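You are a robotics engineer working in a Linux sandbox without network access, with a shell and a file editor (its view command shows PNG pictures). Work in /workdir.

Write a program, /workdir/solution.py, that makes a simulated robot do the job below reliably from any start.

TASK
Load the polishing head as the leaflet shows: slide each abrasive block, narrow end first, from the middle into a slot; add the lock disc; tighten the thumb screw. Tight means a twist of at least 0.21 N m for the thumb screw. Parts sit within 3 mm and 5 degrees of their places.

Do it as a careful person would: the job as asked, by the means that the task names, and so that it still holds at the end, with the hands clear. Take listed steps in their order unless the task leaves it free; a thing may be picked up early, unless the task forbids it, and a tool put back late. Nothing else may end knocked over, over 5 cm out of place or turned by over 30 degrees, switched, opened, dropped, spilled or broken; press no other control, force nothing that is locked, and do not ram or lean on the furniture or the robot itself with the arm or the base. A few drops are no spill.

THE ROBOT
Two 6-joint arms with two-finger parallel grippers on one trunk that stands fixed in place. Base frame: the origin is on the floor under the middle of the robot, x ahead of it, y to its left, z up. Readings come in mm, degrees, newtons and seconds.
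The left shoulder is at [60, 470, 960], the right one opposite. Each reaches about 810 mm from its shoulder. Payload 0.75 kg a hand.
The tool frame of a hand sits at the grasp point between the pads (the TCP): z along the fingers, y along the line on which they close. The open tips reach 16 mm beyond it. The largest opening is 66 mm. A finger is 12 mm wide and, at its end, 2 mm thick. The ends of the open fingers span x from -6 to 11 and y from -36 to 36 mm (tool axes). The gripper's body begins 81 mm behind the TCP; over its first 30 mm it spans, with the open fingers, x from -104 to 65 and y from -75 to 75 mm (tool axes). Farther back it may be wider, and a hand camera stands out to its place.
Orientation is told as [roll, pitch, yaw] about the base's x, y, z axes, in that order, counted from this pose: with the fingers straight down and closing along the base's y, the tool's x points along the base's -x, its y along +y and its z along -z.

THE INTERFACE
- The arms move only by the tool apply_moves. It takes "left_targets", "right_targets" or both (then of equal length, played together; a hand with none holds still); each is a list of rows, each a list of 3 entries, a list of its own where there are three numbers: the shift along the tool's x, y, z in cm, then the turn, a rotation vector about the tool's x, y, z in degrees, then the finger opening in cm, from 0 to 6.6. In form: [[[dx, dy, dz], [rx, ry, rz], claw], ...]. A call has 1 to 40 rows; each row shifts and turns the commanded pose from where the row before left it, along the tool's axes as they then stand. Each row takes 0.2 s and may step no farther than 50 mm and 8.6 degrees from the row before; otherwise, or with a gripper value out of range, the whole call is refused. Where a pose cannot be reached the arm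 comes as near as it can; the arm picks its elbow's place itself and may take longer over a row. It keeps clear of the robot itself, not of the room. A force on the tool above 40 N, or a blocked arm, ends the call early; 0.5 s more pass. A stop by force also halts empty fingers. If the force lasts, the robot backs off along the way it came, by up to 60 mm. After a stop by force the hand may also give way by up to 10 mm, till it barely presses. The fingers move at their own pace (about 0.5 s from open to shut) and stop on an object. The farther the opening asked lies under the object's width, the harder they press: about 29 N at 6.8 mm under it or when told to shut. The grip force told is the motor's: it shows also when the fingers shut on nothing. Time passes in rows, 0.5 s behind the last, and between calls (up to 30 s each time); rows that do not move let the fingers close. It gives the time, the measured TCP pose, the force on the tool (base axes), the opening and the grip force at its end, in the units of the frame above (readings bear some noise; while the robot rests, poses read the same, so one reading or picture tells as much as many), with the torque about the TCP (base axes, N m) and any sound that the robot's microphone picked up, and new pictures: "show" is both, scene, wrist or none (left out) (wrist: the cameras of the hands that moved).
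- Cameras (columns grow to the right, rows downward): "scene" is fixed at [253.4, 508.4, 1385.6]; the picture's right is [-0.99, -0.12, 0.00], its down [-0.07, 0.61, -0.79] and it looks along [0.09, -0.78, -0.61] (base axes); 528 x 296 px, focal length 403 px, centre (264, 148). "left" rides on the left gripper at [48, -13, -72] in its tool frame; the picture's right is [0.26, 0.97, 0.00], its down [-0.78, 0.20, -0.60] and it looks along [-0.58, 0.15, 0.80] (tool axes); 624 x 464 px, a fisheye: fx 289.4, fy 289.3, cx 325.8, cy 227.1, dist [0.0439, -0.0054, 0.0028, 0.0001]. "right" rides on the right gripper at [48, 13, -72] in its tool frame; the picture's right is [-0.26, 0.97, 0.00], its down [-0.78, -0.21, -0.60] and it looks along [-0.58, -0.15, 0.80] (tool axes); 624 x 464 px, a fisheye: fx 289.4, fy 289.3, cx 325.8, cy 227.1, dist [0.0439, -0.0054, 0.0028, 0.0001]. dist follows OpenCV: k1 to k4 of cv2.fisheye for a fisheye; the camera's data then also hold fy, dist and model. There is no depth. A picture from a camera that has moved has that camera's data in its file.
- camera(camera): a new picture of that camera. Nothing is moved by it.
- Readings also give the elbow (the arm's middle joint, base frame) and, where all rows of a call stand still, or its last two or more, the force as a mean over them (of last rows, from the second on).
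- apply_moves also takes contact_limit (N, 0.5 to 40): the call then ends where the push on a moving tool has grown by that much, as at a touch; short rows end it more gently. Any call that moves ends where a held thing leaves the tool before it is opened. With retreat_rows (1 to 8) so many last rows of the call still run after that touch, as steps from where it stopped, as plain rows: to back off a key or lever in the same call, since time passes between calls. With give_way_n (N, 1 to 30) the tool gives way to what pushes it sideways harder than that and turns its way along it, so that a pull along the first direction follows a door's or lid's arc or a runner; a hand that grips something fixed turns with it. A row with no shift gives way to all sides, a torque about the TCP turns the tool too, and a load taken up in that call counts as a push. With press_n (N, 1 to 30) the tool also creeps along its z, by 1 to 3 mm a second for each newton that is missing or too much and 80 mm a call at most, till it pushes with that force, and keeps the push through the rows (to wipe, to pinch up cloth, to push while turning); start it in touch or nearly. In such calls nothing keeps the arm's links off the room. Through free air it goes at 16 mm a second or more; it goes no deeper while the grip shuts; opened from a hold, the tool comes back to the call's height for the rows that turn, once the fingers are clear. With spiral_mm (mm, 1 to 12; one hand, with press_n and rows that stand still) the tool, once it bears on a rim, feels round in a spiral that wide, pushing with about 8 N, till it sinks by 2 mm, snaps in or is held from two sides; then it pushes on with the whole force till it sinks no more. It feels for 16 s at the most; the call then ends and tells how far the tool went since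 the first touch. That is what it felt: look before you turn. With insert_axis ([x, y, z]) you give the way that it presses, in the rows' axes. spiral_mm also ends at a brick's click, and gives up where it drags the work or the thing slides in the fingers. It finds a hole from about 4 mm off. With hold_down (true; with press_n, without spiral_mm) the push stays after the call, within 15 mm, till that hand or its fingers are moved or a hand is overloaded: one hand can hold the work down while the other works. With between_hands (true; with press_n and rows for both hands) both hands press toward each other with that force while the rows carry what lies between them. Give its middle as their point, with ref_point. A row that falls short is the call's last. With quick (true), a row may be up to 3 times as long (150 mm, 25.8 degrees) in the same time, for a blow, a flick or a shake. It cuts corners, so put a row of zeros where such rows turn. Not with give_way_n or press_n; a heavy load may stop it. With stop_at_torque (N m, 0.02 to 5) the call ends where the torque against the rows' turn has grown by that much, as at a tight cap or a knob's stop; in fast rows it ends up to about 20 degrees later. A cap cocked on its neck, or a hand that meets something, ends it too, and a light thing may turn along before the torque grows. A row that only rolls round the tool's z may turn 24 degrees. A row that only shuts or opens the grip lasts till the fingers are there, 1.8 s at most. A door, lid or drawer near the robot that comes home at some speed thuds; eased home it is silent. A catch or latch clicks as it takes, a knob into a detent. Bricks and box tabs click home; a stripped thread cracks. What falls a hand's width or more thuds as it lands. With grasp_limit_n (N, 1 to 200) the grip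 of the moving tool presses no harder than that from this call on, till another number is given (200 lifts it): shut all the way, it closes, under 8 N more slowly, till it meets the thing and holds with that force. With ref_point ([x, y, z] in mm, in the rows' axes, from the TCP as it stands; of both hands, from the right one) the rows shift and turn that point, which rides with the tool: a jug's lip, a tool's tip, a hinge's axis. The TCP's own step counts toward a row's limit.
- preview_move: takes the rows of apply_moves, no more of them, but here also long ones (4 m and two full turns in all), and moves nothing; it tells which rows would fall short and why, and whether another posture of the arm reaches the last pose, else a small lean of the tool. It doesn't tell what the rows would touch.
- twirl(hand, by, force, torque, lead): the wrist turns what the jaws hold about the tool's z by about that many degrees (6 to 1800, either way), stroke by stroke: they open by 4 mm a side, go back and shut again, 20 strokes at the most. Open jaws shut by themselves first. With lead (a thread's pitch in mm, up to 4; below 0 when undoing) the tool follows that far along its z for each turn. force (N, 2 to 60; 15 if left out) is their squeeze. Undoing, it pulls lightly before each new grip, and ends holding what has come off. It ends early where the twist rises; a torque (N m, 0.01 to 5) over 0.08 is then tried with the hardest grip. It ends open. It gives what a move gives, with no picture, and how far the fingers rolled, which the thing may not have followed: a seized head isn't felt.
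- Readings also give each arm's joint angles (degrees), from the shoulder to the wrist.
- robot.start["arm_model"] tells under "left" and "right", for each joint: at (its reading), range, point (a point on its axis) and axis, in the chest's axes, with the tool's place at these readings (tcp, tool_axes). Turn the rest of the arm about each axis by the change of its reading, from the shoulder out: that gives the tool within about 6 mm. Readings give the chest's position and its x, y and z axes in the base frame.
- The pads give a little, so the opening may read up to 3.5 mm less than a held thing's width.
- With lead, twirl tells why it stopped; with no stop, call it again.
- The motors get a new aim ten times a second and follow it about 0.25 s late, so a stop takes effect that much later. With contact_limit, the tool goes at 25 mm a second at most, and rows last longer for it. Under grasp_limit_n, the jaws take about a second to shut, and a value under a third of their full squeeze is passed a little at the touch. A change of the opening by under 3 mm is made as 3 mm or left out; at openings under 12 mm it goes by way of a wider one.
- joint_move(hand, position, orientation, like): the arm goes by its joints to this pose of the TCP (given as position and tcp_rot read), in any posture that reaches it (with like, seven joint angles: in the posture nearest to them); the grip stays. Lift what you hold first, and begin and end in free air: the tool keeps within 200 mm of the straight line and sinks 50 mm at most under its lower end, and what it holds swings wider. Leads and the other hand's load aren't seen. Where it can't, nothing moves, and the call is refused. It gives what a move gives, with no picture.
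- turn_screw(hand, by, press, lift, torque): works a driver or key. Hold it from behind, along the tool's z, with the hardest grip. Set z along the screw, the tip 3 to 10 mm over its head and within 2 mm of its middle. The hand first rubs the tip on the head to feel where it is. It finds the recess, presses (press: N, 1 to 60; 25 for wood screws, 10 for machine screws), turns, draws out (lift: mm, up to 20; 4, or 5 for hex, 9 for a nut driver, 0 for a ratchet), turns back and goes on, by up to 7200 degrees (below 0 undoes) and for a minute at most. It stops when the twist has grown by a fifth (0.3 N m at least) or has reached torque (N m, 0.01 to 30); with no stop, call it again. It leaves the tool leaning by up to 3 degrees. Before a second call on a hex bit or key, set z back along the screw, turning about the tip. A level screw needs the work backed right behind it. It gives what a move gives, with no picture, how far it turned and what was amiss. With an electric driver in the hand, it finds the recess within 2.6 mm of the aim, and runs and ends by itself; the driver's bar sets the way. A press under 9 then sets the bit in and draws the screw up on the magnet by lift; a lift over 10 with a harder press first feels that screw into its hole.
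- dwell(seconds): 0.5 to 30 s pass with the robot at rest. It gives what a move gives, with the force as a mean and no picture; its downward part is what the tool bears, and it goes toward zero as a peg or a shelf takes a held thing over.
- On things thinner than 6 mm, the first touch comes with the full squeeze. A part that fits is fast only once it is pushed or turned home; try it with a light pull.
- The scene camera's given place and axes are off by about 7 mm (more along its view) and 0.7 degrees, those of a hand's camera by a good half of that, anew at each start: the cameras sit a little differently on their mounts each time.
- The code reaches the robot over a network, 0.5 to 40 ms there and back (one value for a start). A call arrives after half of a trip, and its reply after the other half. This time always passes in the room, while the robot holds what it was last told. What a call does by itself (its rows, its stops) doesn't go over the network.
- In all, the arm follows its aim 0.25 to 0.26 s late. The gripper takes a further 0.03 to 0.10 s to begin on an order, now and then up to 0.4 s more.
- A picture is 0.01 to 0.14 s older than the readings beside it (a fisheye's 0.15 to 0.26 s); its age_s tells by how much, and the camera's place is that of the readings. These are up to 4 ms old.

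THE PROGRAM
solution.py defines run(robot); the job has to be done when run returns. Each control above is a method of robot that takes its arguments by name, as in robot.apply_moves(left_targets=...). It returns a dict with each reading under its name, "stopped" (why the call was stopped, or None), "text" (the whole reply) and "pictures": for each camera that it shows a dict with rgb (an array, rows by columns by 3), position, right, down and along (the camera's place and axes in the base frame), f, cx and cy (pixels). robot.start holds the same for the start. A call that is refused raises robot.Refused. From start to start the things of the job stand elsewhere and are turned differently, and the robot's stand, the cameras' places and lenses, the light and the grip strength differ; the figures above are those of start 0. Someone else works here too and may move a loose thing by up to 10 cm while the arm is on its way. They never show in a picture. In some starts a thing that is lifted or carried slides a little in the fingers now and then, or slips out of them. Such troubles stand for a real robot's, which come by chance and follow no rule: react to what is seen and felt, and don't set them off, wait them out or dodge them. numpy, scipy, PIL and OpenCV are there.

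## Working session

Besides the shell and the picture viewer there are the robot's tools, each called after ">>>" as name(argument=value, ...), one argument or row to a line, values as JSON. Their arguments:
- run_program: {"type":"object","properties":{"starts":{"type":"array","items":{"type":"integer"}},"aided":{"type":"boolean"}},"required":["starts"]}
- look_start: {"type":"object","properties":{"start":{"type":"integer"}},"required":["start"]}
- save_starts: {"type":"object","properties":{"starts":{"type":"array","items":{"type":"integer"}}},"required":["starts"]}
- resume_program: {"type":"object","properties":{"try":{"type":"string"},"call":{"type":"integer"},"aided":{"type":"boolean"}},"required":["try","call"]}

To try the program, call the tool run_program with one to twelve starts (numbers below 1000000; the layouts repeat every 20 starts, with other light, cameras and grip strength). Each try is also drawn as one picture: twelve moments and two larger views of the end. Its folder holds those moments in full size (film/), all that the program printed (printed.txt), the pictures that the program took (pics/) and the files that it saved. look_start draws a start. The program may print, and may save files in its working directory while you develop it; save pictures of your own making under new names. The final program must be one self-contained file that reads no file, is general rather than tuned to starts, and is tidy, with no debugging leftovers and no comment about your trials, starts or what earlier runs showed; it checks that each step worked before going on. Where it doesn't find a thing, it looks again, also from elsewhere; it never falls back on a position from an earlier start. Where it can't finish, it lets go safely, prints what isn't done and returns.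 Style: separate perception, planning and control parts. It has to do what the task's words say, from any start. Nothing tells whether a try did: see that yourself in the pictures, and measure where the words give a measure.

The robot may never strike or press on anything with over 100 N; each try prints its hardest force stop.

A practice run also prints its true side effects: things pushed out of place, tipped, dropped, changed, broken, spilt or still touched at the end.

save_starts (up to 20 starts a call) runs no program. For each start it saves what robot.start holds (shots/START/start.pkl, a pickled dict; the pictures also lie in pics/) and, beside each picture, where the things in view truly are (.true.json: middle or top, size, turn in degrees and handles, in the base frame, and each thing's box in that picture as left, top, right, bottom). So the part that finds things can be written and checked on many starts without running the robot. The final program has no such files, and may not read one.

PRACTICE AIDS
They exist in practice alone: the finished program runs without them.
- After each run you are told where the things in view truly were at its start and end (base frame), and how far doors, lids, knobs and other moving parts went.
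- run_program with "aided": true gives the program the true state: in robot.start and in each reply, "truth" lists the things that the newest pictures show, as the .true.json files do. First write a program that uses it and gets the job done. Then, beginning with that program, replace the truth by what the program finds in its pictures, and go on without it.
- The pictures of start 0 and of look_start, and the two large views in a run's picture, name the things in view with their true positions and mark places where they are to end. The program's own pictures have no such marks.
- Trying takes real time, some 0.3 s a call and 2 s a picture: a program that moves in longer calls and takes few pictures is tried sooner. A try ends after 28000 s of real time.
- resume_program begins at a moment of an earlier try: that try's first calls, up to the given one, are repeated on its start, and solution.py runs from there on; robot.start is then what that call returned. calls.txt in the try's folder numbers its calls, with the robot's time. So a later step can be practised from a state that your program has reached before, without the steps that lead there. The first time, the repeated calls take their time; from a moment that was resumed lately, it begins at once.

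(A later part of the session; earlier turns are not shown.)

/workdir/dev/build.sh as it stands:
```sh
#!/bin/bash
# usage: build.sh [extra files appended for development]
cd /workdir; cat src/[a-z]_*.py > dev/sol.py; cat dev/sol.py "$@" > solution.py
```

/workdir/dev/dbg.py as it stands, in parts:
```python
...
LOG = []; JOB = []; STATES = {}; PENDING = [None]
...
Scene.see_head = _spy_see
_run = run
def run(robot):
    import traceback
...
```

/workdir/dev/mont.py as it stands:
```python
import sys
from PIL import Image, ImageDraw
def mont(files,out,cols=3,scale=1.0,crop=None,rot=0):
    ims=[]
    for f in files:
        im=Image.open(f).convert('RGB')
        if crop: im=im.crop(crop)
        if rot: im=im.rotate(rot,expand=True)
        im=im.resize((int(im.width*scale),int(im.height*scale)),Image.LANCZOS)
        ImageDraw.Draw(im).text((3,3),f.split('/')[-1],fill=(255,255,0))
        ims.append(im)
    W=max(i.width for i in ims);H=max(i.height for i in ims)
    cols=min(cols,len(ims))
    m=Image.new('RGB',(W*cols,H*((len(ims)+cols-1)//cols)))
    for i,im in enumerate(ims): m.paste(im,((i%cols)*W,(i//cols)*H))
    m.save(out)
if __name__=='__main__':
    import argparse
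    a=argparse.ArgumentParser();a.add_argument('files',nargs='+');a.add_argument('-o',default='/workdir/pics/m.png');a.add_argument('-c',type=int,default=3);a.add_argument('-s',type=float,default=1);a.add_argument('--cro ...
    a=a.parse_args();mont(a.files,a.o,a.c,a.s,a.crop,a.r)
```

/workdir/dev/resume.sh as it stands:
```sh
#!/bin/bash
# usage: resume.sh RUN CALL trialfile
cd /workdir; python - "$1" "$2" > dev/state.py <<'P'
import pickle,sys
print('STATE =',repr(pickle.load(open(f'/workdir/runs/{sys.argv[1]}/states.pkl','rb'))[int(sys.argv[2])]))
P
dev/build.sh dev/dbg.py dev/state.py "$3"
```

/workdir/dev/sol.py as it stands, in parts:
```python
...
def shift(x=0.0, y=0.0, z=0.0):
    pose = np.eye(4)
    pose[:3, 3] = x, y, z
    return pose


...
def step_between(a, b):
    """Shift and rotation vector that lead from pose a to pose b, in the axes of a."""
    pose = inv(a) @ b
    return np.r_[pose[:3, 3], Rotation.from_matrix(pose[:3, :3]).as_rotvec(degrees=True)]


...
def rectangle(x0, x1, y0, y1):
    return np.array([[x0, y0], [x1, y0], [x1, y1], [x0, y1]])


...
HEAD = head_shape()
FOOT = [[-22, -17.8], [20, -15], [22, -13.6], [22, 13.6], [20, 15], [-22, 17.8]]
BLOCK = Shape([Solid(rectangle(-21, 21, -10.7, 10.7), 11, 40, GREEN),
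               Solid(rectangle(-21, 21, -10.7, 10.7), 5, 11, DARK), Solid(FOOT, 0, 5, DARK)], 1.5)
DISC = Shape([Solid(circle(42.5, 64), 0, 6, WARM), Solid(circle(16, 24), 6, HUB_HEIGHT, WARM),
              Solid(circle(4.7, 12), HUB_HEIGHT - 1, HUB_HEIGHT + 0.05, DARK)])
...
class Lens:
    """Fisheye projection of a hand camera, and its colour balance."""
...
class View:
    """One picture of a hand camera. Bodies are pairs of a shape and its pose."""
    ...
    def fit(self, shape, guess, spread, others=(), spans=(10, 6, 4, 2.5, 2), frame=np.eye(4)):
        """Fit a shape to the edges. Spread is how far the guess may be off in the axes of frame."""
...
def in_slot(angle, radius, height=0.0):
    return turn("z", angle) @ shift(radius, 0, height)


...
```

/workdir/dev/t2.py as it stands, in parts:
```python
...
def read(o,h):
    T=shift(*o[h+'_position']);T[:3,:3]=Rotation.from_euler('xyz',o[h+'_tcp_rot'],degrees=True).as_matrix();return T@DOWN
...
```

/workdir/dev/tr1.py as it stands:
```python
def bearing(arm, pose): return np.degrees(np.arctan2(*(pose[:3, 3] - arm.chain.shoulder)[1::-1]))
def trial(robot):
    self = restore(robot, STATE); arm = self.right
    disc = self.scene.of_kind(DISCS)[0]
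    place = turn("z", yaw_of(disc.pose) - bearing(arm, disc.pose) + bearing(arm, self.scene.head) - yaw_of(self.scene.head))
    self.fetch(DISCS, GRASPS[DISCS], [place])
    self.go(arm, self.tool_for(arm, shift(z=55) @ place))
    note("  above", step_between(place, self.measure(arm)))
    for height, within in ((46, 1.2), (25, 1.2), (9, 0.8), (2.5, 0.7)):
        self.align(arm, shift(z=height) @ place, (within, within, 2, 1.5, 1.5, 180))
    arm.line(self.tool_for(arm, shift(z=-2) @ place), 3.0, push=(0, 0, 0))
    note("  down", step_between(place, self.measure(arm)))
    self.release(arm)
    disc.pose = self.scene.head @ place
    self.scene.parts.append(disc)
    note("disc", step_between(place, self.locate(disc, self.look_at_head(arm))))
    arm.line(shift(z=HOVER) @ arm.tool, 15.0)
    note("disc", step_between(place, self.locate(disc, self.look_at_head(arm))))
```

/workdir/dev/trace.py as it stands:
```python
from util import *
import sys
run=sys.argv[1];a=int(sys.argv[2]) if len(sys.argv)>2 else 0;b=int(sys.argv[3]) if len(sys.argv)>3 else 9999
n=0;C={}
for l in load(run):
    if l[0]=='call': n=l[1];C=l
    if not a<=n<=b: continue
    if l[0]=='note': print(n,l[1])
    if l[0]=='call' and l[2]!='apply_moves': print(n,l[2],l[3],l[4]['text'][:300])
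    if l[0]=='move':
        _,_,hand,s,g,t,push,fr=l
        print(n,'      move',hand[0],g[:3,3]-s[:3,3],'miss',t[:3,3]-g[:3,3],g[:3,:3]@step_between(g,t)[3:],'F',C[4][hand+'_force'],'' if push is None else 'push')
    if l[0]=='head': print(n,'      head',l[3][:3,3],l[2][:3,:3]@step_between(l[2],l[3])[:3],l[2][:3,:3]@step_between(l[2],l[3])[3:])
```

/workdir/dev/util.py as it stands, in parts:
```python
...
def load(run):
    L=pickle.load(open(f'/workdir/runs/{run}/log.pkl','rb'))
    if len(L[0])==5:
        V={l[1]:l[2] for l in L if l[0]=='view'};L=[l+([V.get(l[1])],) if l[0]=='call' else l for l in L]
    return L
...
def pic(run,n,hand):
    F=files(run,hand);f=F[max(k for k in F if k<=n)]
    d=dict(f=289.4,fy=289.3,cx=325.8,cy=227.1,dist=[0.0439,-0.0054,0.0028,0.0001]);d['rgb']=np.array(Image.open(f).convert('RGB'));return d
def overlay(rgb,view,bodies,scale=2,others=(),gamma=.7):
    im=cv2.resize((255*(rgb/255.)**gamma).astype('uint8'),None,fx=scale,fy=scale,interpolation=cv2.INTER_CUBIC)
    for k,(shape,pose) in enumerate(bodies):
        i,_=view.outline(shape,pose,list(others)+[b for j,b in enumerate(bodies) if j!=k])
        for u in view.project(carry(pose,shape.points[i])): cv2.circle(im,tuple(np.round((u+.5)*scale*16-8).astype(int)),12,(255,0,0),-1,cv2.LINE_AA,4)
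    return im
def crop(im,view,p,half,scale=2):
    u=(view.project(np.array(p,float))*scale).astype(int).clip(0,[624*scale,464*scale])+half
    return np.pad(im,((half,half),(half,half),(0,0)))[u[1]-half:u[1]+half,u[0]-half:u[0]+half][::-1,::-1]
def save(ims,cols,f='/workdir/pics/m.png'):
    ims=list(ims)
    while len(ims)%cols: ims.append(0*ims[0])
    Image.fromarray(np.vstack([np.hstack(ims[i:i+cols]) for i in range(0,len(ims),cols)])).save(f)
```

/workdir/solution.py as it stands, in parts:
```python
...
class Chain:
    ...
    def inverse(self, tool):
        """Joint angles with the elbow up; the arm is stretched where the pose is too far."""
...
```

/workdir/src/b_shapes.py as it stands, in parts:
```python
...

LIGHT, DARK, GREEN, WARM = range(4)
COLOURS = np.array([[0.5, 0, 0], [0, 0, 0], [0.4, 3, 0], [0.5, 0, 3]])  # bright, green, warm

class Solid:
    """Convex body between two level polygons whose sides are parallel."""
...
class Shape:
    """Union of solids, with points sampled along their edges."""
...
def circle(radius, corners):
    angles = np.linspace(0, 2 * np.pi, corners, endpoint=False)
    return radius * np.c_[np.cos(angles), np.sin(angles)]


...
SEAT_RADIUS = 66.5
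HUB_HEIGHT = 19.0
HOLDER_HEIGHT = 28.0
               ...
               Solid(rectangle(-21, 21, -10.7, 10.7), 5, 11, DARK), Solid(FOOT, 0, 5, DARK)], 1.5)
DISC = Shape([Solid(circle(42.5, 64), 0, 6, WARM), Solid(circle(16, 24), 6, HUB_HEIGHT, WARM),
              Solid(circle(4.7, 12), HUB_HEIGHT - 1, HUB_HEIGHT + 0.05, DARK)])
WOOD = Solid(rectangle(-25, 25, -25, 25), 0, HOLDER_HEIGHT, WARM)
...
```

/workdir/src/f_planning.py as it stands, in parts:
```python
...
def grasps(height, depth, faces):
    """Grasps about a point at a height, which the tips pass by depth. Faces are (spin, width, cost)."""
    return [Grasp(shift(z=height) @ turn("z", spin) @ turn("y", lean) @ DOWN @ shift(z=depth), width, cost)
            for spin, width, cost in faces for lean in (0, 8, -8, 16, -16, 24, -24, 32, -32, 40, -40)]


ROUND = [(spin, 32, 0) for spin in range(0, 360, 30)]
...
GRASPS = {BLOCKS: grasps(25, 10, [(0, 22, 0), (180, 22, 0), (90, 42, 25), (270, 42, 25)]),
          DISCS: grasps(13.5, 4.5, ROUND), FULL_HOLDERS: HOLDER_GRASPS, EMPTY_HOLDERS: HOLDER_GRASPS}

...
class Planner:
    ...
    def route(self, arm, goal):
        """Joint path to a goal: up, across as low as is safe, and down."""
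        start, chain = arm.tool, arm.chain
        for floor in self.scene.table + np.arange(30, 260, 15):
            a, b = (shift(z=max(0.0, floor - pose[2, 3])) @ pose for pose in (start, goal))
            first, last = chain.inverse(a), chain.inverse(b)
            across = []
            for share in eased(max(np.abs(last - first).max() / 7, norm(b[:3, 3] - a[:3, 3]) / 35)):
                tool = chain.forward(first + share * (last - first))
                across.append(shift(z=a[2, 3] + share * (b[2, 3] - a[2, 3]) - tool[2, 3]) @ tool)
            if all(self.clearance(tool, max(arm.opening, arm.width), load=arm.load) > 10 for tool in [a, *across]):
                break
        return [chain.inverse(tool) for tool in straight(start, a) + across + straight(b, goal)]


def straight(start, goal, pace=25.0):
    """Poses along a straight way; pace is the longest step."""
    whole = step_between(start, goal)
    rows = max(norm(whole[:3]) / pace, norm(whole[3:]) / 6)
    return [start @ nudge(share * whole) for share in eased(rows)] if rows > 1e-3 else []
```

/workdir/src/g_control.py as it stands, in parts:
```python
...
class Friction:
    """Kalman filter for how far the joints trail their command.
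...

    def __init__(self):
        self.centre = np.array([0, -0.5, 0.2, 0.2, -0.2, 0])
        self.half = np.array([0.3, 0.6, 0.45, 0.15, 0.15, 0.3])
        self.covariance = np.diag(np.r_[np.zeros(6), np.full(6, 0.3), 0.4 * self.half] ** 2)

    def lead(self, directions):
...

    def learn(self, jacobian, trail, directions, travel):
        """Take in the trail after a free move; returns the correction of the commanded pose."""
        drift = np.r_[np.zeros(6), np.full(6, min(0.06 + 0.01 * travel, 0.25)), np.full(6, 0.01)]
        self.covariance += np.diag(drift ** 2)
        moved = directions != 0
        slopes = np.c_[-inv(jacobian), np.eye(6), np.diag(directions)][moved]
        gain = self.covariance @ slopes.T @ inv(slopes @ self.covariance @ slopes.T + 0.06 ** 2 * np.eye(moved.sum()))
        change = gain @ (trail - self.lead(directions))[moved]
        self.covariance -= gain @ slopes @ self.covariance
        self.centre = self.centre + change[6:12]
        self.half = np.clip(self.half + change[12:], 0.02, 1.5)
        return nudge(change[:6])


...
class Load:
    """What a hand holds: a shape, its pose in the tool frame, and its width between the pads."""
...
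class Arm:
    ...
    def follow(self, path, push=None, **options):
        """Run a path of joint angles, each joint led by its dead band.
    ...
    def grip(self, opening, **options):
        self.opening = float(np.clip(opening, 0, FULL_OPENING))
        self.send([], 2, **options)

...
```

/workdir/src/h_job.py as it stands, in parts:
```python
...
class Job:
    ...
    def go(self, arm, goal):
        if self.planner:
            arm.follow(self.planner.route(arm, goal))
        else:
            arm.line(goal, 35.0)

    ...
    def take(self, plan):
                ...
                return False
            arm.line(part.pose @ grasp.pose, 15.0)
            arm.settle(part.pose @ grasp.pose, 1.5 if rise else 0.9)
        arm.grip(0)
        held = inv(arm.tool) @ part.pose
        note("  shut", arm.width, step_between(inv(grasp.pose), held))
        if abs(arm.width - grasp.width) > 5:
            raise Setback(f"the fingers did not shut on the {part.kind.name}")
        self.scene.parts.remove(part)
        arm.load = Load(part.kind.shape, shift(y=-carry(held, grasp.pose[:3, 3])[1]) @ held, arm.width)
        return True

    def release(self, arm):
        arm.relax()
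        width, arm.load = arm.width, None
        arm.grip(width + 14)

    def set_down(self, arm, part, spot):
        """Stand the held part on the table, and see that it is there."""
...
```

```bash
cd /workdir/dev; cat > t15.py <<'E'
from util import *
import sys
L=[l for l in pickle.load(open(sorted(glob.glob('/workdir/runs/*'))[-1]+'/log.pkl','rb')) if l[0]=='srv']
a0,r0=L[0][2],L[0][3]
for l in L: print(l[1],l[2]-a0,l[3]-r0)
E
OMP_NUM_THREADS=1 python t15.py
```

```text
(0, 2) [0. 0. 0. 0. 0. 0.] [0. 0. 0. 0. 0. 0.]
(0, 2) [ 0.    0.    0.08  0.   -0.   -0.  ] [ 0.   -0.07  0.54  0.   -0.27 -0.01]
(0, 2) [ 0.    0.    0.16  0.   -0.    0.  ] [-0.01 -0.04  0.51  0.01 -0.07 -0.02]
(0, 2) [ 0.   -0.    0.24  0.   -0.   -0.  ] [-0.04 -0.03  0.51  0.01 -0.07 -0.04]
(0, 2) [ 0.   -0.    0.32  0.   -0.   -0.  ] [-0.03 -0.03  0.76  0.01 -0.32 -0.05]
(0, 2) [ 0.   0.   0.4  0.  -0.  -0. ] [-0.06 -0.06  1.    0.01 -0.34 -0.07]
(0, 2) [ 0.    0.    0.48  0.   -0.   -0.  ] [-0.06 -0.03  0.97  0.01 -0.24 -0.07]
(0, 2) [ 0.    0.    0.56  0.   -0.   -0.  ] [-0.06 -0.03  0.99  0.01 -0.26 -0.07]
(0, 2) [ 0.    0.    0.64  0.   -0.   -0.  ] [-0.06  0.04  0.9   0.02  0.06 -0.05]
(0, 2) [ 0.    0.    0.72  0.   -0.   -0.  ] [-0.06  0.02  0.96  0.02  0.03 -0.06]
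(0, 2) [ 0.  -0.   0.8  0.  -0.  -0. ] [-0.07 -0.02  1.09  0.02 -0.16 -0.08]
(0, 2) [ 0.   -0.    0.88  0.   -0.   -0.  ] [-0.06  0.16  1.23  0.02 -0.19 -0.07]
(0, 2) [0.   0.   0.96 0.   0.   0.  ] [-0.06  0.01  1.72  0.02 -0.53 -0.09]
(0, 2) [ 0.   -0.    1.04  0.    0.    0.  ] [-0.07 -0.12  1.84  0.03  0.08 -0.07]
(0, 2) [ 0.    0.    1.12  0.   -0.    0.  ] [-0.08 -0.09  1.79  0.03  0.11 -0.08]
(0, 2) [ 0.  -0.   1.2  0.  -0.   0. ] [-0.07  0.09  1.49  0.03  0.02 -0.07]
(0, 4) [ 0.    0.   -0.08  0.    0.05 -0.  ] [-0.09 -0.02  0.97  0.01 -0.25 -0.1 ]
(0, 4) [ 0.    0.   -0.08  0.    0.1  -0.  ] [-0.09  0.03  0.86  0.01 -0.18 -0.1 ]
(0, 4) [ 0.    0.   -0.08  0.    0.15 -0.  ] [-0.09  0.05  0.79  0.01 -0.14 -0.1 ]
(0, 4) [ 0.    0.   -0.08  0.    0.2  -0.  ] [-0.09  0.05  0.79  0.01 -0.14 -0.1 ]
(0, 4) [ 0.    0.   -0.08  0.    0.25 -0.  ] [-0.09  0.06  0.64  0.01  0.21 -0.08]
(0, 4) [ 0.    0.   -0.08  0.    0.3  -0.  ] [-0.1   0.08  0.57  0.01  0.25 -0.09]
(0, 4) [ 0.    0.   -0.08  0.    0.35 -0.  ] [-0.1   0.13  0.47  0.01  0.3  -0.08]
(0, 4) [ 0.    0.   -0.08  0.    0.4  -0.  ] [-0.1   0.13  0.47  0.01  0.3  -0.08]
(0, 4) [ 0.    0.   -0.08  0.    0.45 -0.  ] [-0.1   0.13  0.47  0.01  0.3  -0.08]
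(0, 4) [ 0.    0.   -0.08  0.    0.5  -0.  ] [-0.12  0.06  0.81  0.01 -0.07 -0.12]
(0, 4) [ 0.    0.   -0.08  0.    0.55 -0.  ] [-0.11  0.04  0.88  0.01 -0.11 -0.12]
(0, 4) [ 0.    0.   -0.08  0.    0.6  -0.  ] [-0.13  0.17  0.61  0.02  0.82 -0.09]
(0, 4) [ 0.    0.   -0.08  0.    0.65 -0.  ] [-0.13  0.07  0.78  0.02  0.66 -0.1 ]
(0, 4) [ 0.    0.   -0.08  0.    0.7  -0.  ] [-0.13  0.12  0.67  0.02  0.72 -0.1 ]
(0, 4) [ 0.    0.   -0.08  0.    0.75 -0.  ] [-0.13  0.12  0.65  0.02  0.74 -0.09]
(0, 4) [ 0.    0.   -0.08  0.    0.8  -0.  ] [-0.13  0.17  0.54  0.02  0.8  -0.09]
(1, 2) [0. 0. 0. 0. 0. 0.] [-0.13  0.14  0.3   0.02  0.25  0.18]
(1, 2) [ 0.    0.    0.08  0.   -0.   -0.  ] [-0.12  0.02  1.16  0.01 -0.58 -0.05]
(1, 2) [ 0.    0.    0.16  0.   -0.    0.  ] [-0.14  0.11  0.97  0.02 -0.19  0.05]
(1, 2) [ 0.   -0.    0.24  0.   -0.   -0.  ] [-0.09  0.01  0.95  0.12 -0.17 -0.  ]
(1, 2) [ 0.   -0.    0.32  0.   -0.   -0.  ] [-0.1   0.02  1.01  0.12 -0.34  0.08]
(1, 2) [ 0.   0.   0.4  0.  -0.  -0. ] [-0.13  0.1   1.12  0.13  0.17 -0.02]
(1, 2) [ 0.    0.    0.48  0.   -0.   -0.  ] [-0.12  0.09  0.82  0.03  0.49  0.11]
(1, 2) [ 0.    0.    0.56  0.   -0.   -0.  ] [-0.12  0.13  0.72  0.04  0.54  0.21]
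(1, 2) [ 0.    0.    0.64  0.   -0.   -0.  ] [-0.12  0.13  0.7   0.04  0.56  0.21]
(1, 2) [ 0.    0.    0.72  0.   -0.   -0.  ] [-0.11  0.1   1.2   0.03 -0.2   0.08]
(1, 2) [ 0.  -0.   0.8  0.  -0.  -0. ] [-0.15  0.09  1.65  0.03 -0.34 -0.07]
(1, 2) [ 0.   -0.    0.88  0.   -0.   -0.  ] [-0.13  0.06  1.71 -0.07 -0.28  0.06]
(1, 2) [0.   0.   0.96 0.   0.   0.  ] [-0.08  0.03  1.73 -0.06 -0.17  0.21]
(1, 2) [ 0.   -0.    1.04  0.    0.    0.  ] [-0.08  0.04  1.73 -0.06 -0.18  0.11]
(1, 2) [ 0.    0.    1.12  0.   -0.    0.  ] [-0.08 -0.    1.82 -0.07 -0.21  0.01]
(1, 2) [ 0.  -0.   1.2  0.  -0.   0. ] [-0.11  0.08  2.21 -0.06 -0.19 -0.11]
(1, 4) [ 0.    0.   -0.08  0.    0.05 -0.  ] [-0.12  0.21  0.21  0.01  0.49 -0.19]
(1, 4) [ 0.    0.   -0.08  0.    0.1  -0.  ] [-0.1   0.09  0.72 -0.09  0.09 -0.1 ]
(1, 4) [ 0.    0.   -0.08  0.    0.15 -0.  ] [-0.13  0.12  0.93  0.01 -0.04 -0.14]
(1, 4) [ 0.    0.   -0.08  0.    0.2  -0.  ] [-0.14  0.1   1.07  0.11 -0.05 -0.25]
(1, 4) [ 0.    0.   -0.08  0.    0.25 -0.  ] [-0.13  0.1   1.    0.12  0.1  -0.13]
(1, 4) [ 0.    0.   -0.08  0.    0.3  -0.  ] [-0.12  0.15  0.89 -0.08 -0.03 -0.02]
(1, 4) [ 0.    0.   -0.08  0.    0.35 -0.  ] [-0.11  0.09  0.76  0.02  0.14  0.09]
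(1, 4) [ 0.    0.   -0.08  0.    0.4  -0.  ] [-0.12  0.05  1.09  0.11 -0.24 -0.13]
(1, 4) [ 0.    0.   -0.08  0.    0.45 -0.  ] [-0.12  0.08  0.92 -0.08  0.1  -0.01]
(1, 4) [ 0.    0.   -0.08  0.    0.5  -0.  ] [-0.12  0.12  0.88  0.02  0.1  -0.02]
(1, 4) [ 0.    0.   -0.08  0.    0.55 -0.  ] [-0.11 -0.02  1.13  0.11  0.09 -0.21]
(1, 4) [ 0.    0.   -0.08  0.    0.6  -0.  ] [-0.11  0.06  0.91  0.02  0.24 -0.1 ]
(1, 4) [ 0.    0.   -0.08  0.    0.65 -0.  ] [-0.09  0.03  1.06 -0.08  0.12 -0.08]
(1, 4) [ 0.    0.   -0.08  0.    0.7  -0.  ] [-0.1   0.    1.04  0.02  0.36 -0.09]
(1, 4) [ 0.    0.   -0.08  0.    0.75 -0.  ] [-0.11  0.02  0.79  0.03  0.9  -0.06]
(1, 4) [ 0.    0.   -0.08  0.    0.8  -0.  ] [-0.11 -0.04  1.23  0.12  0.32 -0.19]
```

```bash
cd /workdir/dev; cat > t16.py <<'E'
from util import *
run='012_start8'
L=load(run)
S=pickle.loads(pickle.load(open('/workdir/runs/011_start8/states.pkl','rb'))[228])
ims=[]
for l in L:
    if l[0]=='view' and l[1] in (3,5,9,15,19,23):
        _,n,hand,tool,mount,width,reading,truth=l
        p=pic(run,n,hand);lens=Lens(p);vars(lens).update(S[hand]['lens'])
        v=View(lens,p,tool,mount,width)
        f=v.fit(DISC,shift(407.9,52.7,719.4),(8,8,3,1,1,.01),(),(8,6,4,3,2))
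        print(n,step_between(np.eye(4),f.pose),f.score,f.count)
        if n in (3,5,15,23): ims.append(crop(overlay(p['rgb'],v,[(DISC,f.pose)],2),v,f.pose[:3,3],300))
save(ims,2)
E
OMP_NUM_THREADS=1 python t16.py
```

```text
3 [407.79  52.78 719.56  -0.18   0.82  -0.  ] 0.6502110765980925 150
5 [408.36  53.03 720.    -0.62   2.22   0.  ] 0.4116531793135493 124
9 [408.11  52.7  719.57  -0.24   0.62   0.  ] 0.6655276198880015 155
15 [408.67  53.16 719.84  -0.53   1.96  -0.  ] 0.44248241475886 124
19 [407.92  52.71 719.47  -0.03   0.83  -0.  ] 0.6652269194058856 152
23 [408.28  52.95 719.75  -0.47   1.47  -0.  ] 0.40727462388682767 124
```

View /workdir/pics/m.png

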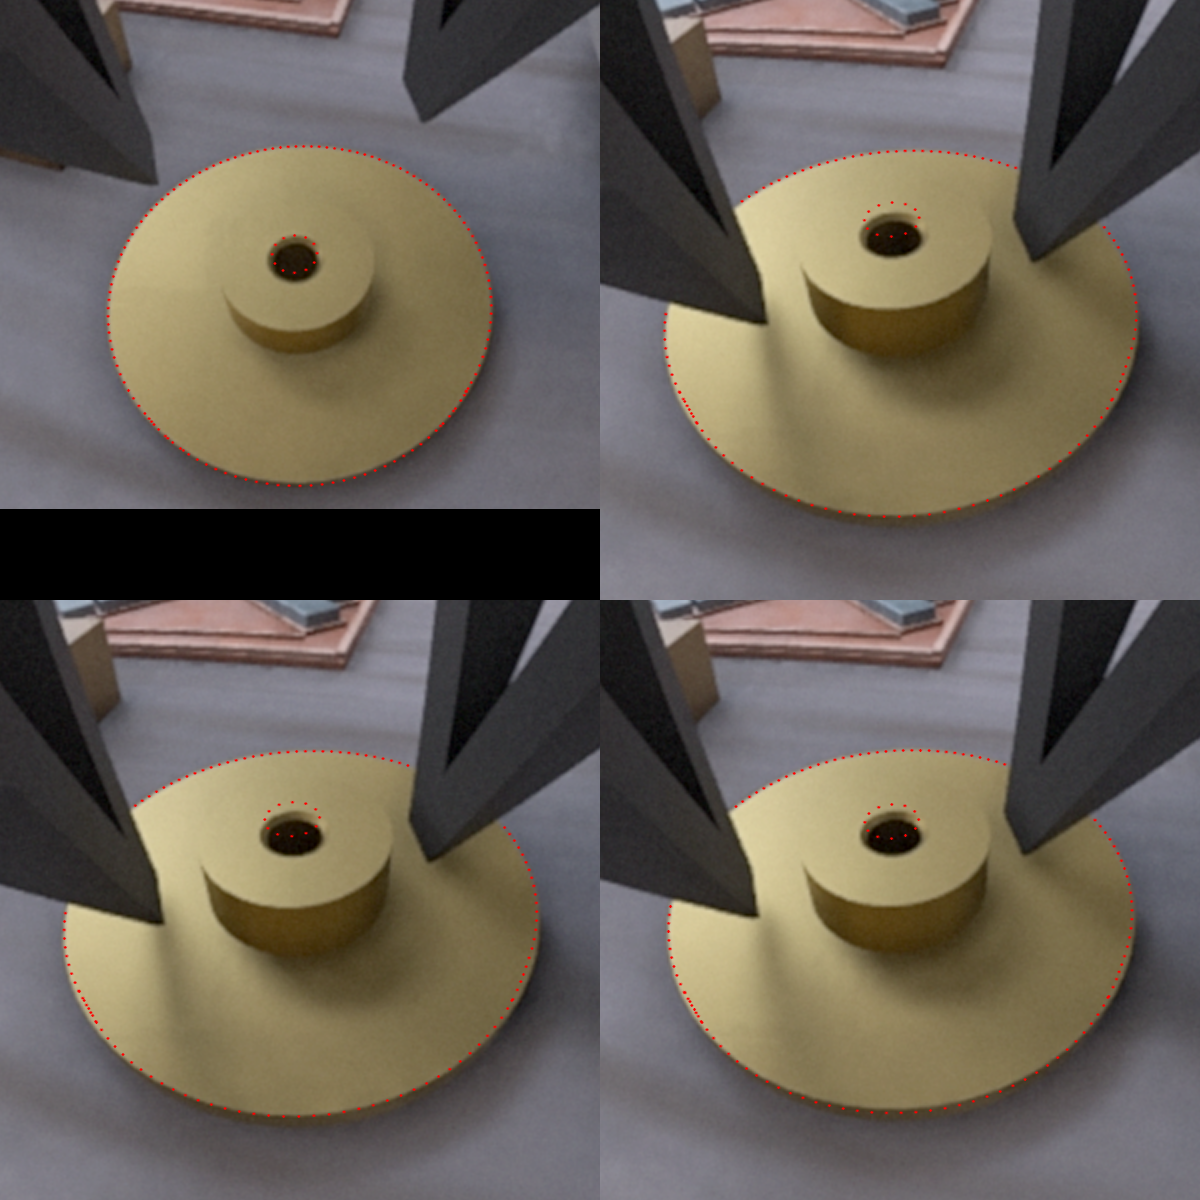

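```bash
cd /workdir; python - <<'E'
p='src/b_shapes.py';s=open(p).read()
s=s.replace('''LIGHT, DARK, GREEN, WARM = range(4)
COLOURS = np.array([[0.5, 0, 0], [0, 0, 0], [0.4, 3, 0], [0.5, 0, 3]])  # bright, green, warm''',
'''LIGHT, DARK, GREEN, WARM, SHADED = range(5)
COLOURS = np.array([[0.5, 0, 0], [0, 0, 0], [0.4, 3, 0], [0.5, 0, 3], [-0.5, 0, 3]])  # bright, green, warm''')
open(p,'w').write(s)
E
dev/build.sh dev/dbg.py; cd dev; cat > t16.py <<'E'
from util import *
run='012_start8'
L=load(run)
S=pickle.loads(pickle.load(open('/workdir/runs/011_start8/states.pkl','rb'))[228])
V=[]
for l in L:
    if l[0]=='view' and l[1] in (3,5,9,15,19,23):
        _,n,hand,tool,mount,width,reading,truth=l
        p=pic(run,n,hand);lens=Lens(p);vars(lens).update(S[hand]['lens'])
        V.append((p,View(lens,p,tool,mount,width)))
def model(t,R,r,h):
    return Shape([Solid(circle(R, 64), 0, t-.1, SHADED),Solid(circle(R, 64), t-.1, t, WARM), Solid(circle(r, 32), t, h-.1, SHADED),Solid(circle(r, 32), h-.1, h, WARM)])
for t in (4,5,6,7,8):
  for R,r,h in ((42.5,16,19),(42.5,15.5,19),(42.2,16,19),(42.5,16,18.3)):
    M=model(t,R,r,h)
    F=[v.fit(M,shift(407.9,52.7,719.4),(8,8,3,1,1,.01),(),(8,6,4,3,2)) for p,v in V]
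    P=np.array([step_between(np.eye(4),f.pose) for f in F])
    print(t,R,r,h,np.array([f.score for f in F]),F[1].count,P[::2].mean(0),P[1::2].mean(0))
E
OMP_NUM_THREADS=1 python t16.py
```

```text
4 42.5 16 19 [0.6  0.66 0.61 0.66 0.65 0.67] 337 [407.28  52.42 720.97   0.84  -1.65   0.  ] [407.27  52.52 721.57   0.22   0.16  -0.  ]
4 42.5 15.5 19 [0.54 0.58 0.61 0.61 0.61 0.6 ] 337 [406.79  52.3  721.21   0.97  -2.11   0.  ] [407.26  52.54 721.56   0.17   0.15  -0.  ]
4 42.2 16 19 [0.59 0.66 0.59 0.67 0.67 0.67] 333 [406.87  52.29 721.81   0.83  -1.55   0.  ] [406.8   52.35 722.1    0.23   0.16  -0.  ]
4 42.5 16 18.3 [0.64 0.65 0.63 0.42 0.67 0.65] 338 [407.4   52.47 721.01   0.74  -1.31   0.  ] [407.8   52.69 720.65   0.49  -0.68  -0.  ]
5 42.5 16 19 [0.66 0.68 0.56 0.68 0.6  0.5 ] 346 [407.58  52.54 720.1    0.64  -0.87   0.  ] [407.31  52.53 720.53   0.19   0.11  -0.  ]
5 42.5 15.5 19 [0.63 0.62 0.6  0.62 0.61 0.63] 346 [407.2   52.44 720.02   0.87  -1.77   0.  ] [407.26  52.54 720.57   0.16   0.15  -0.  ]
5 42.2 16 19 [0.65 0.64 0.59 0.66 0.59 0.63] 342 [407.19  52.41 721.01   0.56  -0.63   0.  ] [406.84  52.36 721.06   0.21   0.12  -0.  ]
5 42.5 16 18.3 [0.72 0.55 0.66 0.57 0.68 0.63] 344 [407.7   52.58 720.03   0.57  -0.8   -0.  ] [407.31  52.53 720.51   0.18   0.08  -0.  ]
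6 42.5 16 19 [0.72 0.55 0.66 0.55 0.65 0.53] 346 [407.78  52.63 719.01   0.49  -0.69  -0.  ] [407.71  52.57 718.88   0.31  -0.58   0.  ]
6 42.5 15.5 19 [0.64 0.59 0.56 0.57 0.56 0.33] 346 [407.6   52.62 718.83   0.69  -1.35  -0.  ] [407.63  52.59 718.96   0.23  -0.43   0.  ]
6 42.2 16 19 [0.71 0.57 0.68 0.55 0.63 0.53] 344 [407.33  52.46 719.93   0.45  -0.58  -0.  ] [407.    52.36 719.8    0.27  -0.17   0.  ]
6 42.5 16 18.3 [0.78 0.64 0.77 0.67 0.82 0.69] 348 [407.71  52.6  719.28   0.34  -0.27  -0.  ] [407.46  52.57 719.23   0.26  -0.22  -0.  ]
7 42.5 16 19 [0.83 0.69 0.84 0.74 0.84 0.75] 350 [407.67  52.59 718.41   0.29  -0.09  -0.  ] [407.35  52.53 718.43   0.24   0.    -0.  ]
7 42.5 15.5 19 [0.62 0.53 0.64 0.52 0.65 0.53] 352 [407.76  52.67 717.94   0.33  -0.85  -0.  ] [407.54  52.58 718.11   0.18  -0.39   0.  ]
7 42.2 16 19 [0.85 0.75 0.83 0.75 0.84 0.76] 348 [407.19  52.43 719.34   0.24   0.04  -0.  ] [406.85  52.38 719.02   0.22   0.05  -0.  ]
7 42.5 16 18.3 [0.87 0.7  0.84 0.69 0.85 0.69] 355 [407.57  52.57 718.68   0.14   0.32  -0.  ] [407.12  52.49 718.85   0.12   0.46  -0.  ]
8 42.5 16 19 [0.84 0.64 0.79 0.6  0.8  0.64] 354 [407.52  52.55 717.79   0.08   0.47  -0.  ] [407.11  52.49 717.85   0.2    0.48  -0.  ]
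8 42.5 15.5 19 [0.72 0.71 0.75 0.73 0.75 0.71] 353 [407.67  52.62 717.36   0.27  -0.2   -0.  ] [407.22  52.54 717.62   0.15   0.2   -0.  ]
8 42.2 16 19 [0.78 0.57 0.74 0.6  0.73 0.6 ] 350 [407.06  52.39 718.69   0.05   0.55  -0.  ] [406.63  52.33 718.41   0.23   0.52  -0.  ]
8 42.5 16 18.3 [0.67 0.54 0.69 0.61 0.69 0.58] 352 [407.41  52.51 718.12  -0.09   0.89  -0.  ] [407.24  52.52 717.62   0.22   0.22  -0.  ]
```

```bash
cd /workdir; python - <<'E'
p='src/b_shapes.py';s=open(p).read()
s=s.replace('''DISC = Shape([Solid(circle(42.5, 64), 0, 6, WARM), Solid(circle(16, 24), 6, HUB_HEIGHT, WARM),
              Solid(circle(4.7, 12), HUB_HEIGHT - 1, HUB_HEIGHT + 0.05, DARK)])''',
'''DISC = Shape([Solid(circle(42.3, 64), 0, 6.9, SHADED), Solid(circle(42.3, 64), 6.9, 7, WARM),
              Solid(circle(16, 32), 7, HUB_HEIGHT - 0.1, SHADED),
              Solid(circle(16, 32), HUB_HEIGHT - 0.1, HUB_HEIGHT, WARM)])''').replace("HUB_HEIGHT = 19.0","HUB_HEIGHT = 18.5")
open(p,'w').write(s)

p='src/f_planning.py';s=open(p).read()
s=s.replace("grasps(13.5, 4.5, ROUND)","grasps(14, 4, ROUND)")
s=s.replace('''"""Joint path to a goal: up, across as low as is safe, and down."""''','''"""Joint paths to a goal: up, across as low as is safe, and down."""''')
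s=s.replace("load=arm.load) > 10 for","load=arm.load) > 20 for")
s=s.replace('''        return [chain.inverse(tool) for tool in straight(start, a) + across + straight(b, goal)]''',
'''        return [[chain.inverse(tool) for tool in leg] for leg in (straight(start, a), across, straight(b, goal)) if leg]''')
open(p,'w').write(s)

p='src/g_control.py';s=open(p).read()
s=s.replace('''        self.centre = np.array([0, -0.5, 0.2, 0.2, -0.2, 0])
        self.half = np.array([0.3, 0.6, 0.45, 0.15, 0.15, 0.3])
        self.covariance = np.diag(np.r_[np.zeros(6), np.full(6, 0.3), 0.4 * self.half] ** 2)
''','''        self.centre = np.array([0, -0.5, 0.2, 0.2, -0.2, 0])
        self.half = np.array([0.25, 0.75, 0.3, 0.12, 0.1, 0.25])
        self.covariance = np.diag(np.r_[np.zeros(6), np.full(6, 0.3), 0.3 * self.half] ** 2)
''')
s=s.replace('''    def __init__(self):
        self.centre''','''    SCATTER = np.array([0.08, 0.15, 0.25, 0.15, 0.25, 0.2])

    def __init__(self):
        self.centre''')
s=s.replace('''    def learn(self''','''    def doubt_load(self):
        self.covariance[6:12, 6:12] += np.diag([0, 0.5, 0.3, 0.1, 0.1, 0]) ** 2

    def learn(self''')
s=s.replace("np.full(6, min(0.06 + 0.01 * travel, 0.25)), np.full(6, 0.01)]","np.full(6, min(0.03 + 0.01 * travel, 0.25)), np.full(6, 0.005)]")
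s=s.replace("+ 0.06 ** 2 * np.eye(moved.sum()))","+ np.diag(self.SCATTER[moved] ** 2))")
open(p,'w').write(s)

p='src/h_job.py';s=open(p).read()
s=s.replace('''            arm.follow(self.planner.route(arm, goal))''','''            for leg in self.planner.route(arm, goal):
                arm.follow(leg)''')
s=s.replace('''        self.scene.parts.remove(part)
        arm.load = Load(''','''        self.scene.parts.remove(part)
        arm.friction.doubt_load()
        arm.load = Load(''')
s=s.replace('''        arm.grip(width + 14)
''','''        arm.grip(width + 14)
        arm.friction.doubt_load()
''')
open(p,'w').write(s)

p='dev/dbg.py';s=open(p).read()
s=s.replace("_run = run\n","""_learn = Friction.learn
def _spy_learn(self, jacobian, trail, directions, travel):
    c = _learn(self, jacobian, trail, directions, travel)
    LOG.append(('learn', JOB[0].right.robot.n, 'right' if self is JOB[0].right.friction else 'left', jacobian, trail, directions, travel, c)); return c
Friction.learn = _spy_learn
_run = run
""")
open(p,'w').write(s)
E
sed -i 's/self.go(arm, self.tool_for(arm, shift(z=55) @ place))/self.go(arm, self.tool_for(arm, shift(z=60) @ place))/' dev/tr1.py
dev/resume.sh 011_start8 228 dev/tr1.py; python -c "import runpy;runpy.run_path('solution.py')"
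```

```text
(no output)
```

>>> resume_program(
  try="011_start8",
  call=228,
  aided=true,
)

```text
start 8: the program ran to its end; ended at 557 s after 25 calls; force stops 0; side effects: ph lock is still touched; picture: runs/014_start8/film.png
truly, at the start (base frame, mm): abrasive block middle [317.0, 148.0, 740.0], turned -74.0 degrees; abrasive block middle [288.0, 64.0, 740.0], turned 50.0 degrees; abrasive block middle [299.0, -23.0, 740.0], turned 96.0 degrees; abrasive block middle [296.0, -140.0, 740.0], turned 14.0 degrees; abrasive block middle [317.0, -274.0, 740.0], turned -173.0 degrees; abrasive block middle [389.0, -294.0, 740.0], turned 36.0 degrees; lock disc middle [404.0, 53.0, 729.0], turned -91.0 degrees; thumb screw middle [449.0, 155.0, 744.0], turned -92.0 degrees; screw holder middle [449.0, 155.0, 734.0], turned -89.0 degrees; polishing head middle [475.0, -110.0, 746.0], turned -90.0 degrees; laid stone strip middle [553.0, 102.0, 728.0], turned 44.0 degrees; laid stone strip middle [566.0, 154.0, 728.0], turned -46.0 degrees; laid stone strip middle [577.0, 101.0, 728.0], turned 44.0 degrees; laid stone strip middle [555.0, 207.0, 728.0], turned 44.0 degrees; laid stone strip middle [590.0, 153.0, 728.0], turned -46.0 degrees; laid stone strip middle [601.0, 101.0, 728.0], turned 44.0 degrees
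truly, at the end (base frame, mm): abrasive block middle [418.0, -144.0, 784.0], turned -150.0 degrees; abrasive block middle [532.0, -76.0, 784.0], turned 30.0 degrees; abrasive block middle [533.0, -143.0, 784.0], turned -30.0 degrees; abrasive block middle [476.0, -44.0, 784.0], turned 90.0 degrees; abrasive block middle [418.0, -76.0, 784.0], turned 150.0 degrees; abrasive block middle [475.0, -176.0, 784.0], turned -90.0 degrees; lock disc middle [476.0, -110.0, 798.0], turned -106.0 degrees; thumb screw middle [449.0, 155.0, 744.0], turned -92.0 degrees; polishing head middle [475.0, -110.0, 746.0], turned -90.0 degrees; laid stone strip middle [553.0, 102.0, 728.0], turned 44.0 degrees; laid stone strip middle [577.0, 101.0, 728.0], turned 44.0 degrees; laid stone strip middle [601.0, 101.0, 728.0], turned 44.0 degrees; laid stone strip middle [624.0, 100.0, 728.0], turned 44.0 degrees; leaflet middle [759.0, -145.0, 853.0], turned -90.0 degrees; screw holder middle [449.0, 155.0, 734.0], turned -89.0 degrees; laid stone strip middle [648.0, 100.0, 728.0], turned 44.0 degrees
0 take right lock disc [415.77  54.92 714.5 ] 0 lead 0.0 spin 30 lean 16 False
5   seen True [-8.47 -2.42  4.62  0.26 -0.22  0.  ] 0.0
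7   seen True [-0.36 -0.18 -0.21 -0.02  0.05 -0.  ] 0.0
12   shut 31.7 [-0.16  0.45  1.12 -0.28  0.09 -0.13]
16   held [-0.13  0.39  0.01  0.29 -0.31 -0.12] 0.61 351 31.7
16   above [ 1.2   1.41 63.45  0.61 -0.7   0.06]
21   held [-0.03 -0.03  0.15  0.02 -0.06 -0.09] 0.65 349 31.7
21   aligned [-0.52  0.35  0.78 -0.66  0.01 -0.11]
Traceback (most recent call last):
  File "solution.py", line 1414, in run
    try: globals().get('trial', _run)(spy)
         ~~~~~~~~~~~~~~~~~~~~~~~~~~~~^^^^^
  File "solution.py", line 1430, in trial
    self.align(arm, shift(z=height) @ place, (within, within, 2, 1.5, 1.5, 180))
    ~~~~~~~~~~^^^^^^^^^^^^^^^^^^^^^^^^^^^^^^^^^^^^^^^^^^^^^^^^^^^^^^^^^^^^^^^^^^
  File "solution.py", line 1257, in align
    miss = step_between(place, self.measure(arm))
                               ~~~~~~~~~~~~^^^^^
  File "solution.py", line 1234, in measure
    view = self.look_at_head(arm)
  File "solution.py", line 1241, in look_at_head
    raise Setback("the head is not in sight")
<run_path>.Setback: the head is not in sight

calls 25 robot time 557.2 cpu 2
```

```bash
cd /workdir/dev; OMP_NUM_THREADS=1 python trace.py $(ls ../runs | tail -1) | grep -v "^[0-9]* take" | cut -c1-170
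```

```text
1       move r [-0.    0.   23.05] miss [-0.47 -0.36  0.05] [0.03 0.01 0.05] F [0.0, 0.4, -5.4] 
2       move r [ -1.6  201.96  -0.05] miss [ 0.04 -2.34 -2.92] [-0.39  0.28 -0.  ] F [-11.2, -16.7, -0.3] 
3       move r [ -0.04   2.34 -63.68] miss [-0.49  0.22 -1.2 ] [-0.25  0.04 -0.09] F [-0.1, -2.0, 3.3] 
5   seen True [-8.47 -2.42  4.62  0.26 -0.22  0.  ] 0.0
6       move r [ -7.    -1.9  -35.07] miss [-0.29 -1.04 -0.98] [-0.1   0.2   0.04] F [3.1, 3.7, 1.4] 
7   seen True [-0.36 -0.18 -0.21 -0.02  0.05 -0.  ] 0.0
8       move r [0.04 0.86 1.07] miss [0.76 0.7  0.67] [ 0.36 -0.05  0.03] F [4.2, 5.6, -5.5] 
9       move r [-0.8 -0.8 -0.3] miss [-0.41 -1.35 -2.05] [-0.23 -0.    0.1 ] F [1.7, 2.3, -1.3] 
10       move r [0.52 1.44 1.57] miss [0.64 0.63 2.27] [-0.06 -0.16  0.04] F [-5.2, -8.0, 0.5] 
11       move r [-0.59 -0.72 -2.19] miss [0.35 0.22 0.01] [ 0.17 -0.19  0.29] F [6.8, 9.6, 0.2] 
12   shut 31.7 [-0.16  0.45  1.12 -0.28  0.09 -0.13]
13       move r [  0.     0.   108.23] miss [ -2.93  -4.93 -16.85] [-1.42  1.05 -0.46] F [2.6, 3.8, -10.8] 
14       move r [  76.42 -157.34   16.85] miss [1.34 2.17 2.75] [ 0.47 -0.3   0.12] F [11.8, 10.8, -7.0] 
15       move r [-1.34 -2.17 -8.38] miss [0.74 1.19 5.41] [ 0.31 -0.43  0.3 ] F [0.8, -1.0, 0.1] 
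16       head [ 478.81 -109.54  763.4 ] [-0.84  0.7   1.79] [0.1  0.04 0.12]
16   held [-0.13  0.39  0.01  0.29 -0.31 -0.12] 0.61 351 31.7
16   above [ 1.2   1.41 63.45  0.61 -0.7   0.06]
17       move r [ -1.66  -0.98 -17.44] miss [0.57 0.71 2.71] [ 0.09 -0.18 -0.24] F [1.0, 1.2, -0.6] 
18       move r [-0.52 -0.5  -2.83] miss [-0.65 -0.79 -0.43] [-0.25  0.2  -0.02] F [-8.1, -7.1, -4.1] 
19       move r [0.64 0.72 0.2 ] miss [-0.42 -0.69 -0.08] [-0.17  0.08  0.07] F [-2.7, -1.9, -4.8] 
20       move r [0.51 0.58 0.16] miss [-0.4  -0.48  0.04] [-0.19  0.13  0.11] F [-1.1, -0.8, -4.9] 
21       head [ 479.07 -110.36  762.53] [ 0.27 -0.82 -0.87] [ 0.24 -0.13  0.07]
21   held [-0.03 -0.03  0.15  0.02 -0.06 -0.09] 0.65 349 31.7
21   aligned [-0.52  0.35  0.78 -0.66  0.01 -0.11]
22       move r [  0.09  -0.46 -21.78] miss [0.69 1.6  1.55] [ 0.08 -0.01 -0.01] F [0.9, 0.9, -0.6] 
23       move r [-0.74 -1.59 -1.41] miss [ 0.88  0.53 -0.05] [ 0.16 -0.3   0.21] F [6.5, 5.1, -4.6] 
24       move r [-0.8  -0.48 -0.23] miss [0.49 0.17 0.12] [ 0.08 -0.14 -0.2 ] F [1.2, -0.6, -5.6] 
25       head [ 479.07 -110.36  762.53] [ 0. -0. -0.] [ 0.  0. -0.]
```

```bash
cd /workdir; python dev/mont.py $(ls runs/014_start8/pics/*right.png | tail -3) -c 3 -s 0.85 -r 180
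```

```text
(no output)
```

View /workdir/pics/m.png

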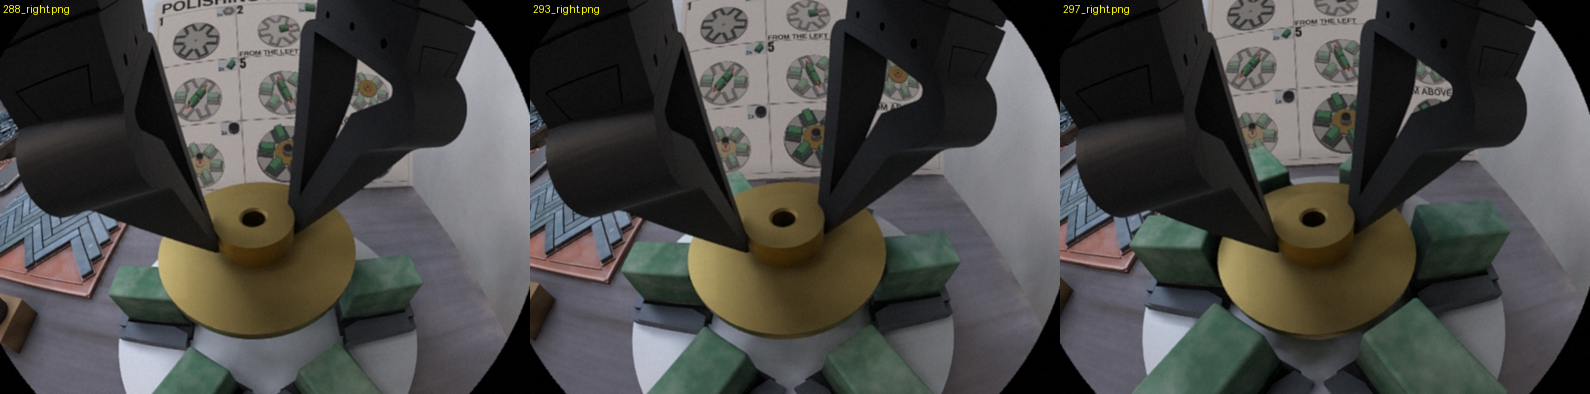

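```bash
cd /workdir/dev; cat > t17.py <<'E'
from util import *
run='011_start8'
L=load(run);ST=pickle.load(open(f'/workdir/runs/{run}/states.pkl','rb'))
heads={l[1]:l[3] for l in L if l[0]=='head'}
V=[]
for l in L:
    if l[0]=='view' and l[1] in heads:
        _,n,hand,tool,mount,width,reading,truth=l
        S=pickle.loads(ST[n-1])
        if not S['mounted']: continue
        p=pic(run,n,hand);lens=Lens(p);vars(lens).update(S[hand]['lens'])
        others=[(BLOCK,pp) for k,pp,_ in S['parts'] if k.startswith('ab')]
        if S[hand]['load']: others.append((BLOCK,tool@S[hand]['load'][1]))
        slots=[in_slot(np.degrees(np.arctan2(m[1,3],m[0,3])),66.4) for _,m in S['mounted']]
        V.append((p,View(lens,p,tool,mount,width),heads[n],slots,others))
print(len(V))
def model(x):
    x0,x1,w0,w1,zt,zb,ft,fx,nw=x
    g=[[x0,-w0],[x1,-w1],[x1,w1],[x0,w0]];nk=rectangle(x0,x1,-nw,nw)
    foot=np.array(FOOT);foot[[0,5],0]=fx
    return Shape([Solid(g,zb,zt,GREEN),Solid(nk,ft,zb,DARK),Solid(foot,0,ft,DARK)],2)
def score(x,show=False):
    M=model(x);t=c=0;D=[]
    for p,v,H,slots,others in V[::2]:
        for s in slots:
            f=v.fit(M,H@s,(.1,.3,.1,.1,.1,.3) if not show else (3,3,1.5,.4,.4,5),[(HEAD,H),*others,*((M,H@o) for o in slots if o is not s)],(4,2))
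            t+=f.score*f.count;c+=f.count
            if f.count>70: D.append(step_between(H@s,f.pose))
    if show: print(np.mean(D,0),np.std(D,0))
    return t/c
x=np.array([-21,21,10.7,10.7,40,11,5,-22,10.7]);best=score(x,True);best=score(x);print(best)
for st in (.6,.3):
  for i in range(9):
    for sg in (1,-1):
        ok=False
        while True:
            y=x.copy();y[i]+=sg*st;s=score(y)
            if s>best+1e-4: best,x,ok=s,y,True
            else: break
        if ok: break
    print(i,x,best,flush=True)
score(x,True)
M=model(x)
ims=[overlay(p['rgb'],v,[(M,H@s) for s in slots],2,[(HEAD,H),*others])[::-1,::-1][300:,200:1100] for p,v,H,slots,others in (V[-1],V[-4],V[-6],V[-9])]
save(ims,2)
E
time OMP_NUM_THREADS=1 python t17.py
```

```text
21
[ 0.75  0.09 -0.27 -0.07  0.03  0.13] [0.34 0.71 0.64 0.16 0.09 0.35]
0.41656116785922276
0 [-20.4  21.   10.7  10.7  40.   11.    5.  -22.   10.7] 0.41791447439838175
1 [-20.4  21.   10.7  10.7  40.   11.    5.  -22.   10.7] 0.41791447439838175
2 [-20.4  21.   10.7  10.7  40.   11.    5.  -22.   10.7] 0.41791447439838175
3 [-20.4  21.   10.7  10.7  40.   11.    5.  -22.   10.7] 0.41791447439838175
4 [-20.4  21.   10.7  10.7  40.   11.    5.  -22.   10.7] 0.41791447439838175
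5 [-20.4  21.   10.7  10.7  40.   11.6   5.  -22.   10.7] 0.41935805885982
6 [-20.4  21.   10.7  10.7  40.   11.6   5.  -22.   10.7] 0.41935805885982
7 [-20.4  21.   10.7  10.7  40.   11.6   5.  -21.4  10.7] 0.4690926350296803
8 [-20.4  21.   10.7  10.7  40.   11.6   5.  -21.4  10.7] 0.4690926350296803
0 [-20.4  21.   10.7  10.7  40.   11.6   5.  -21.4  10.7] 0.4690926350296803
1 [-20.4  21.3  10.7  10.7  40.   11.6   5.  -21.4  10.7] 0.4846142015546663
2 [-20.4  21.3  10.7  10.7  40.   11.6   5.  -21.4  10.7] 0.4846142015546663
3 [-20.4  21.3  10.7  10.7  40.   11.6   5.  -21.4  10.7] 0.4846142015546663
4 [-20.4  21.3  10.7  10.7  40.   11.6   5.  -21.4  10.7] 0.4846142015546663
5 [-20.4  21.3  10.7  10.7  40.   11.    5.  -21.4  10.7] 0.48840835035421315
6 [-20.4  21.3  10.7  10.7  40.   11.    5.6 -21.4  10.7] 0.4960265616498552
7 [-20.4  21.3  10.7  10.7  40.   11.    5.6 -21.4  10.7] 0.4960265616498552
8 [-20.4  21.3  10.7  10.7  40.   11.    5.6 -21.4  10.7] 0.4960265616498552
[ 0.12  0.11 -0.03 -0.06  0.08  0.06] [0.31 0.68 0.54 0.13 0.08 0.33]
real	0m11.499s
user	0m11.255s
sys	0m0.212s
```

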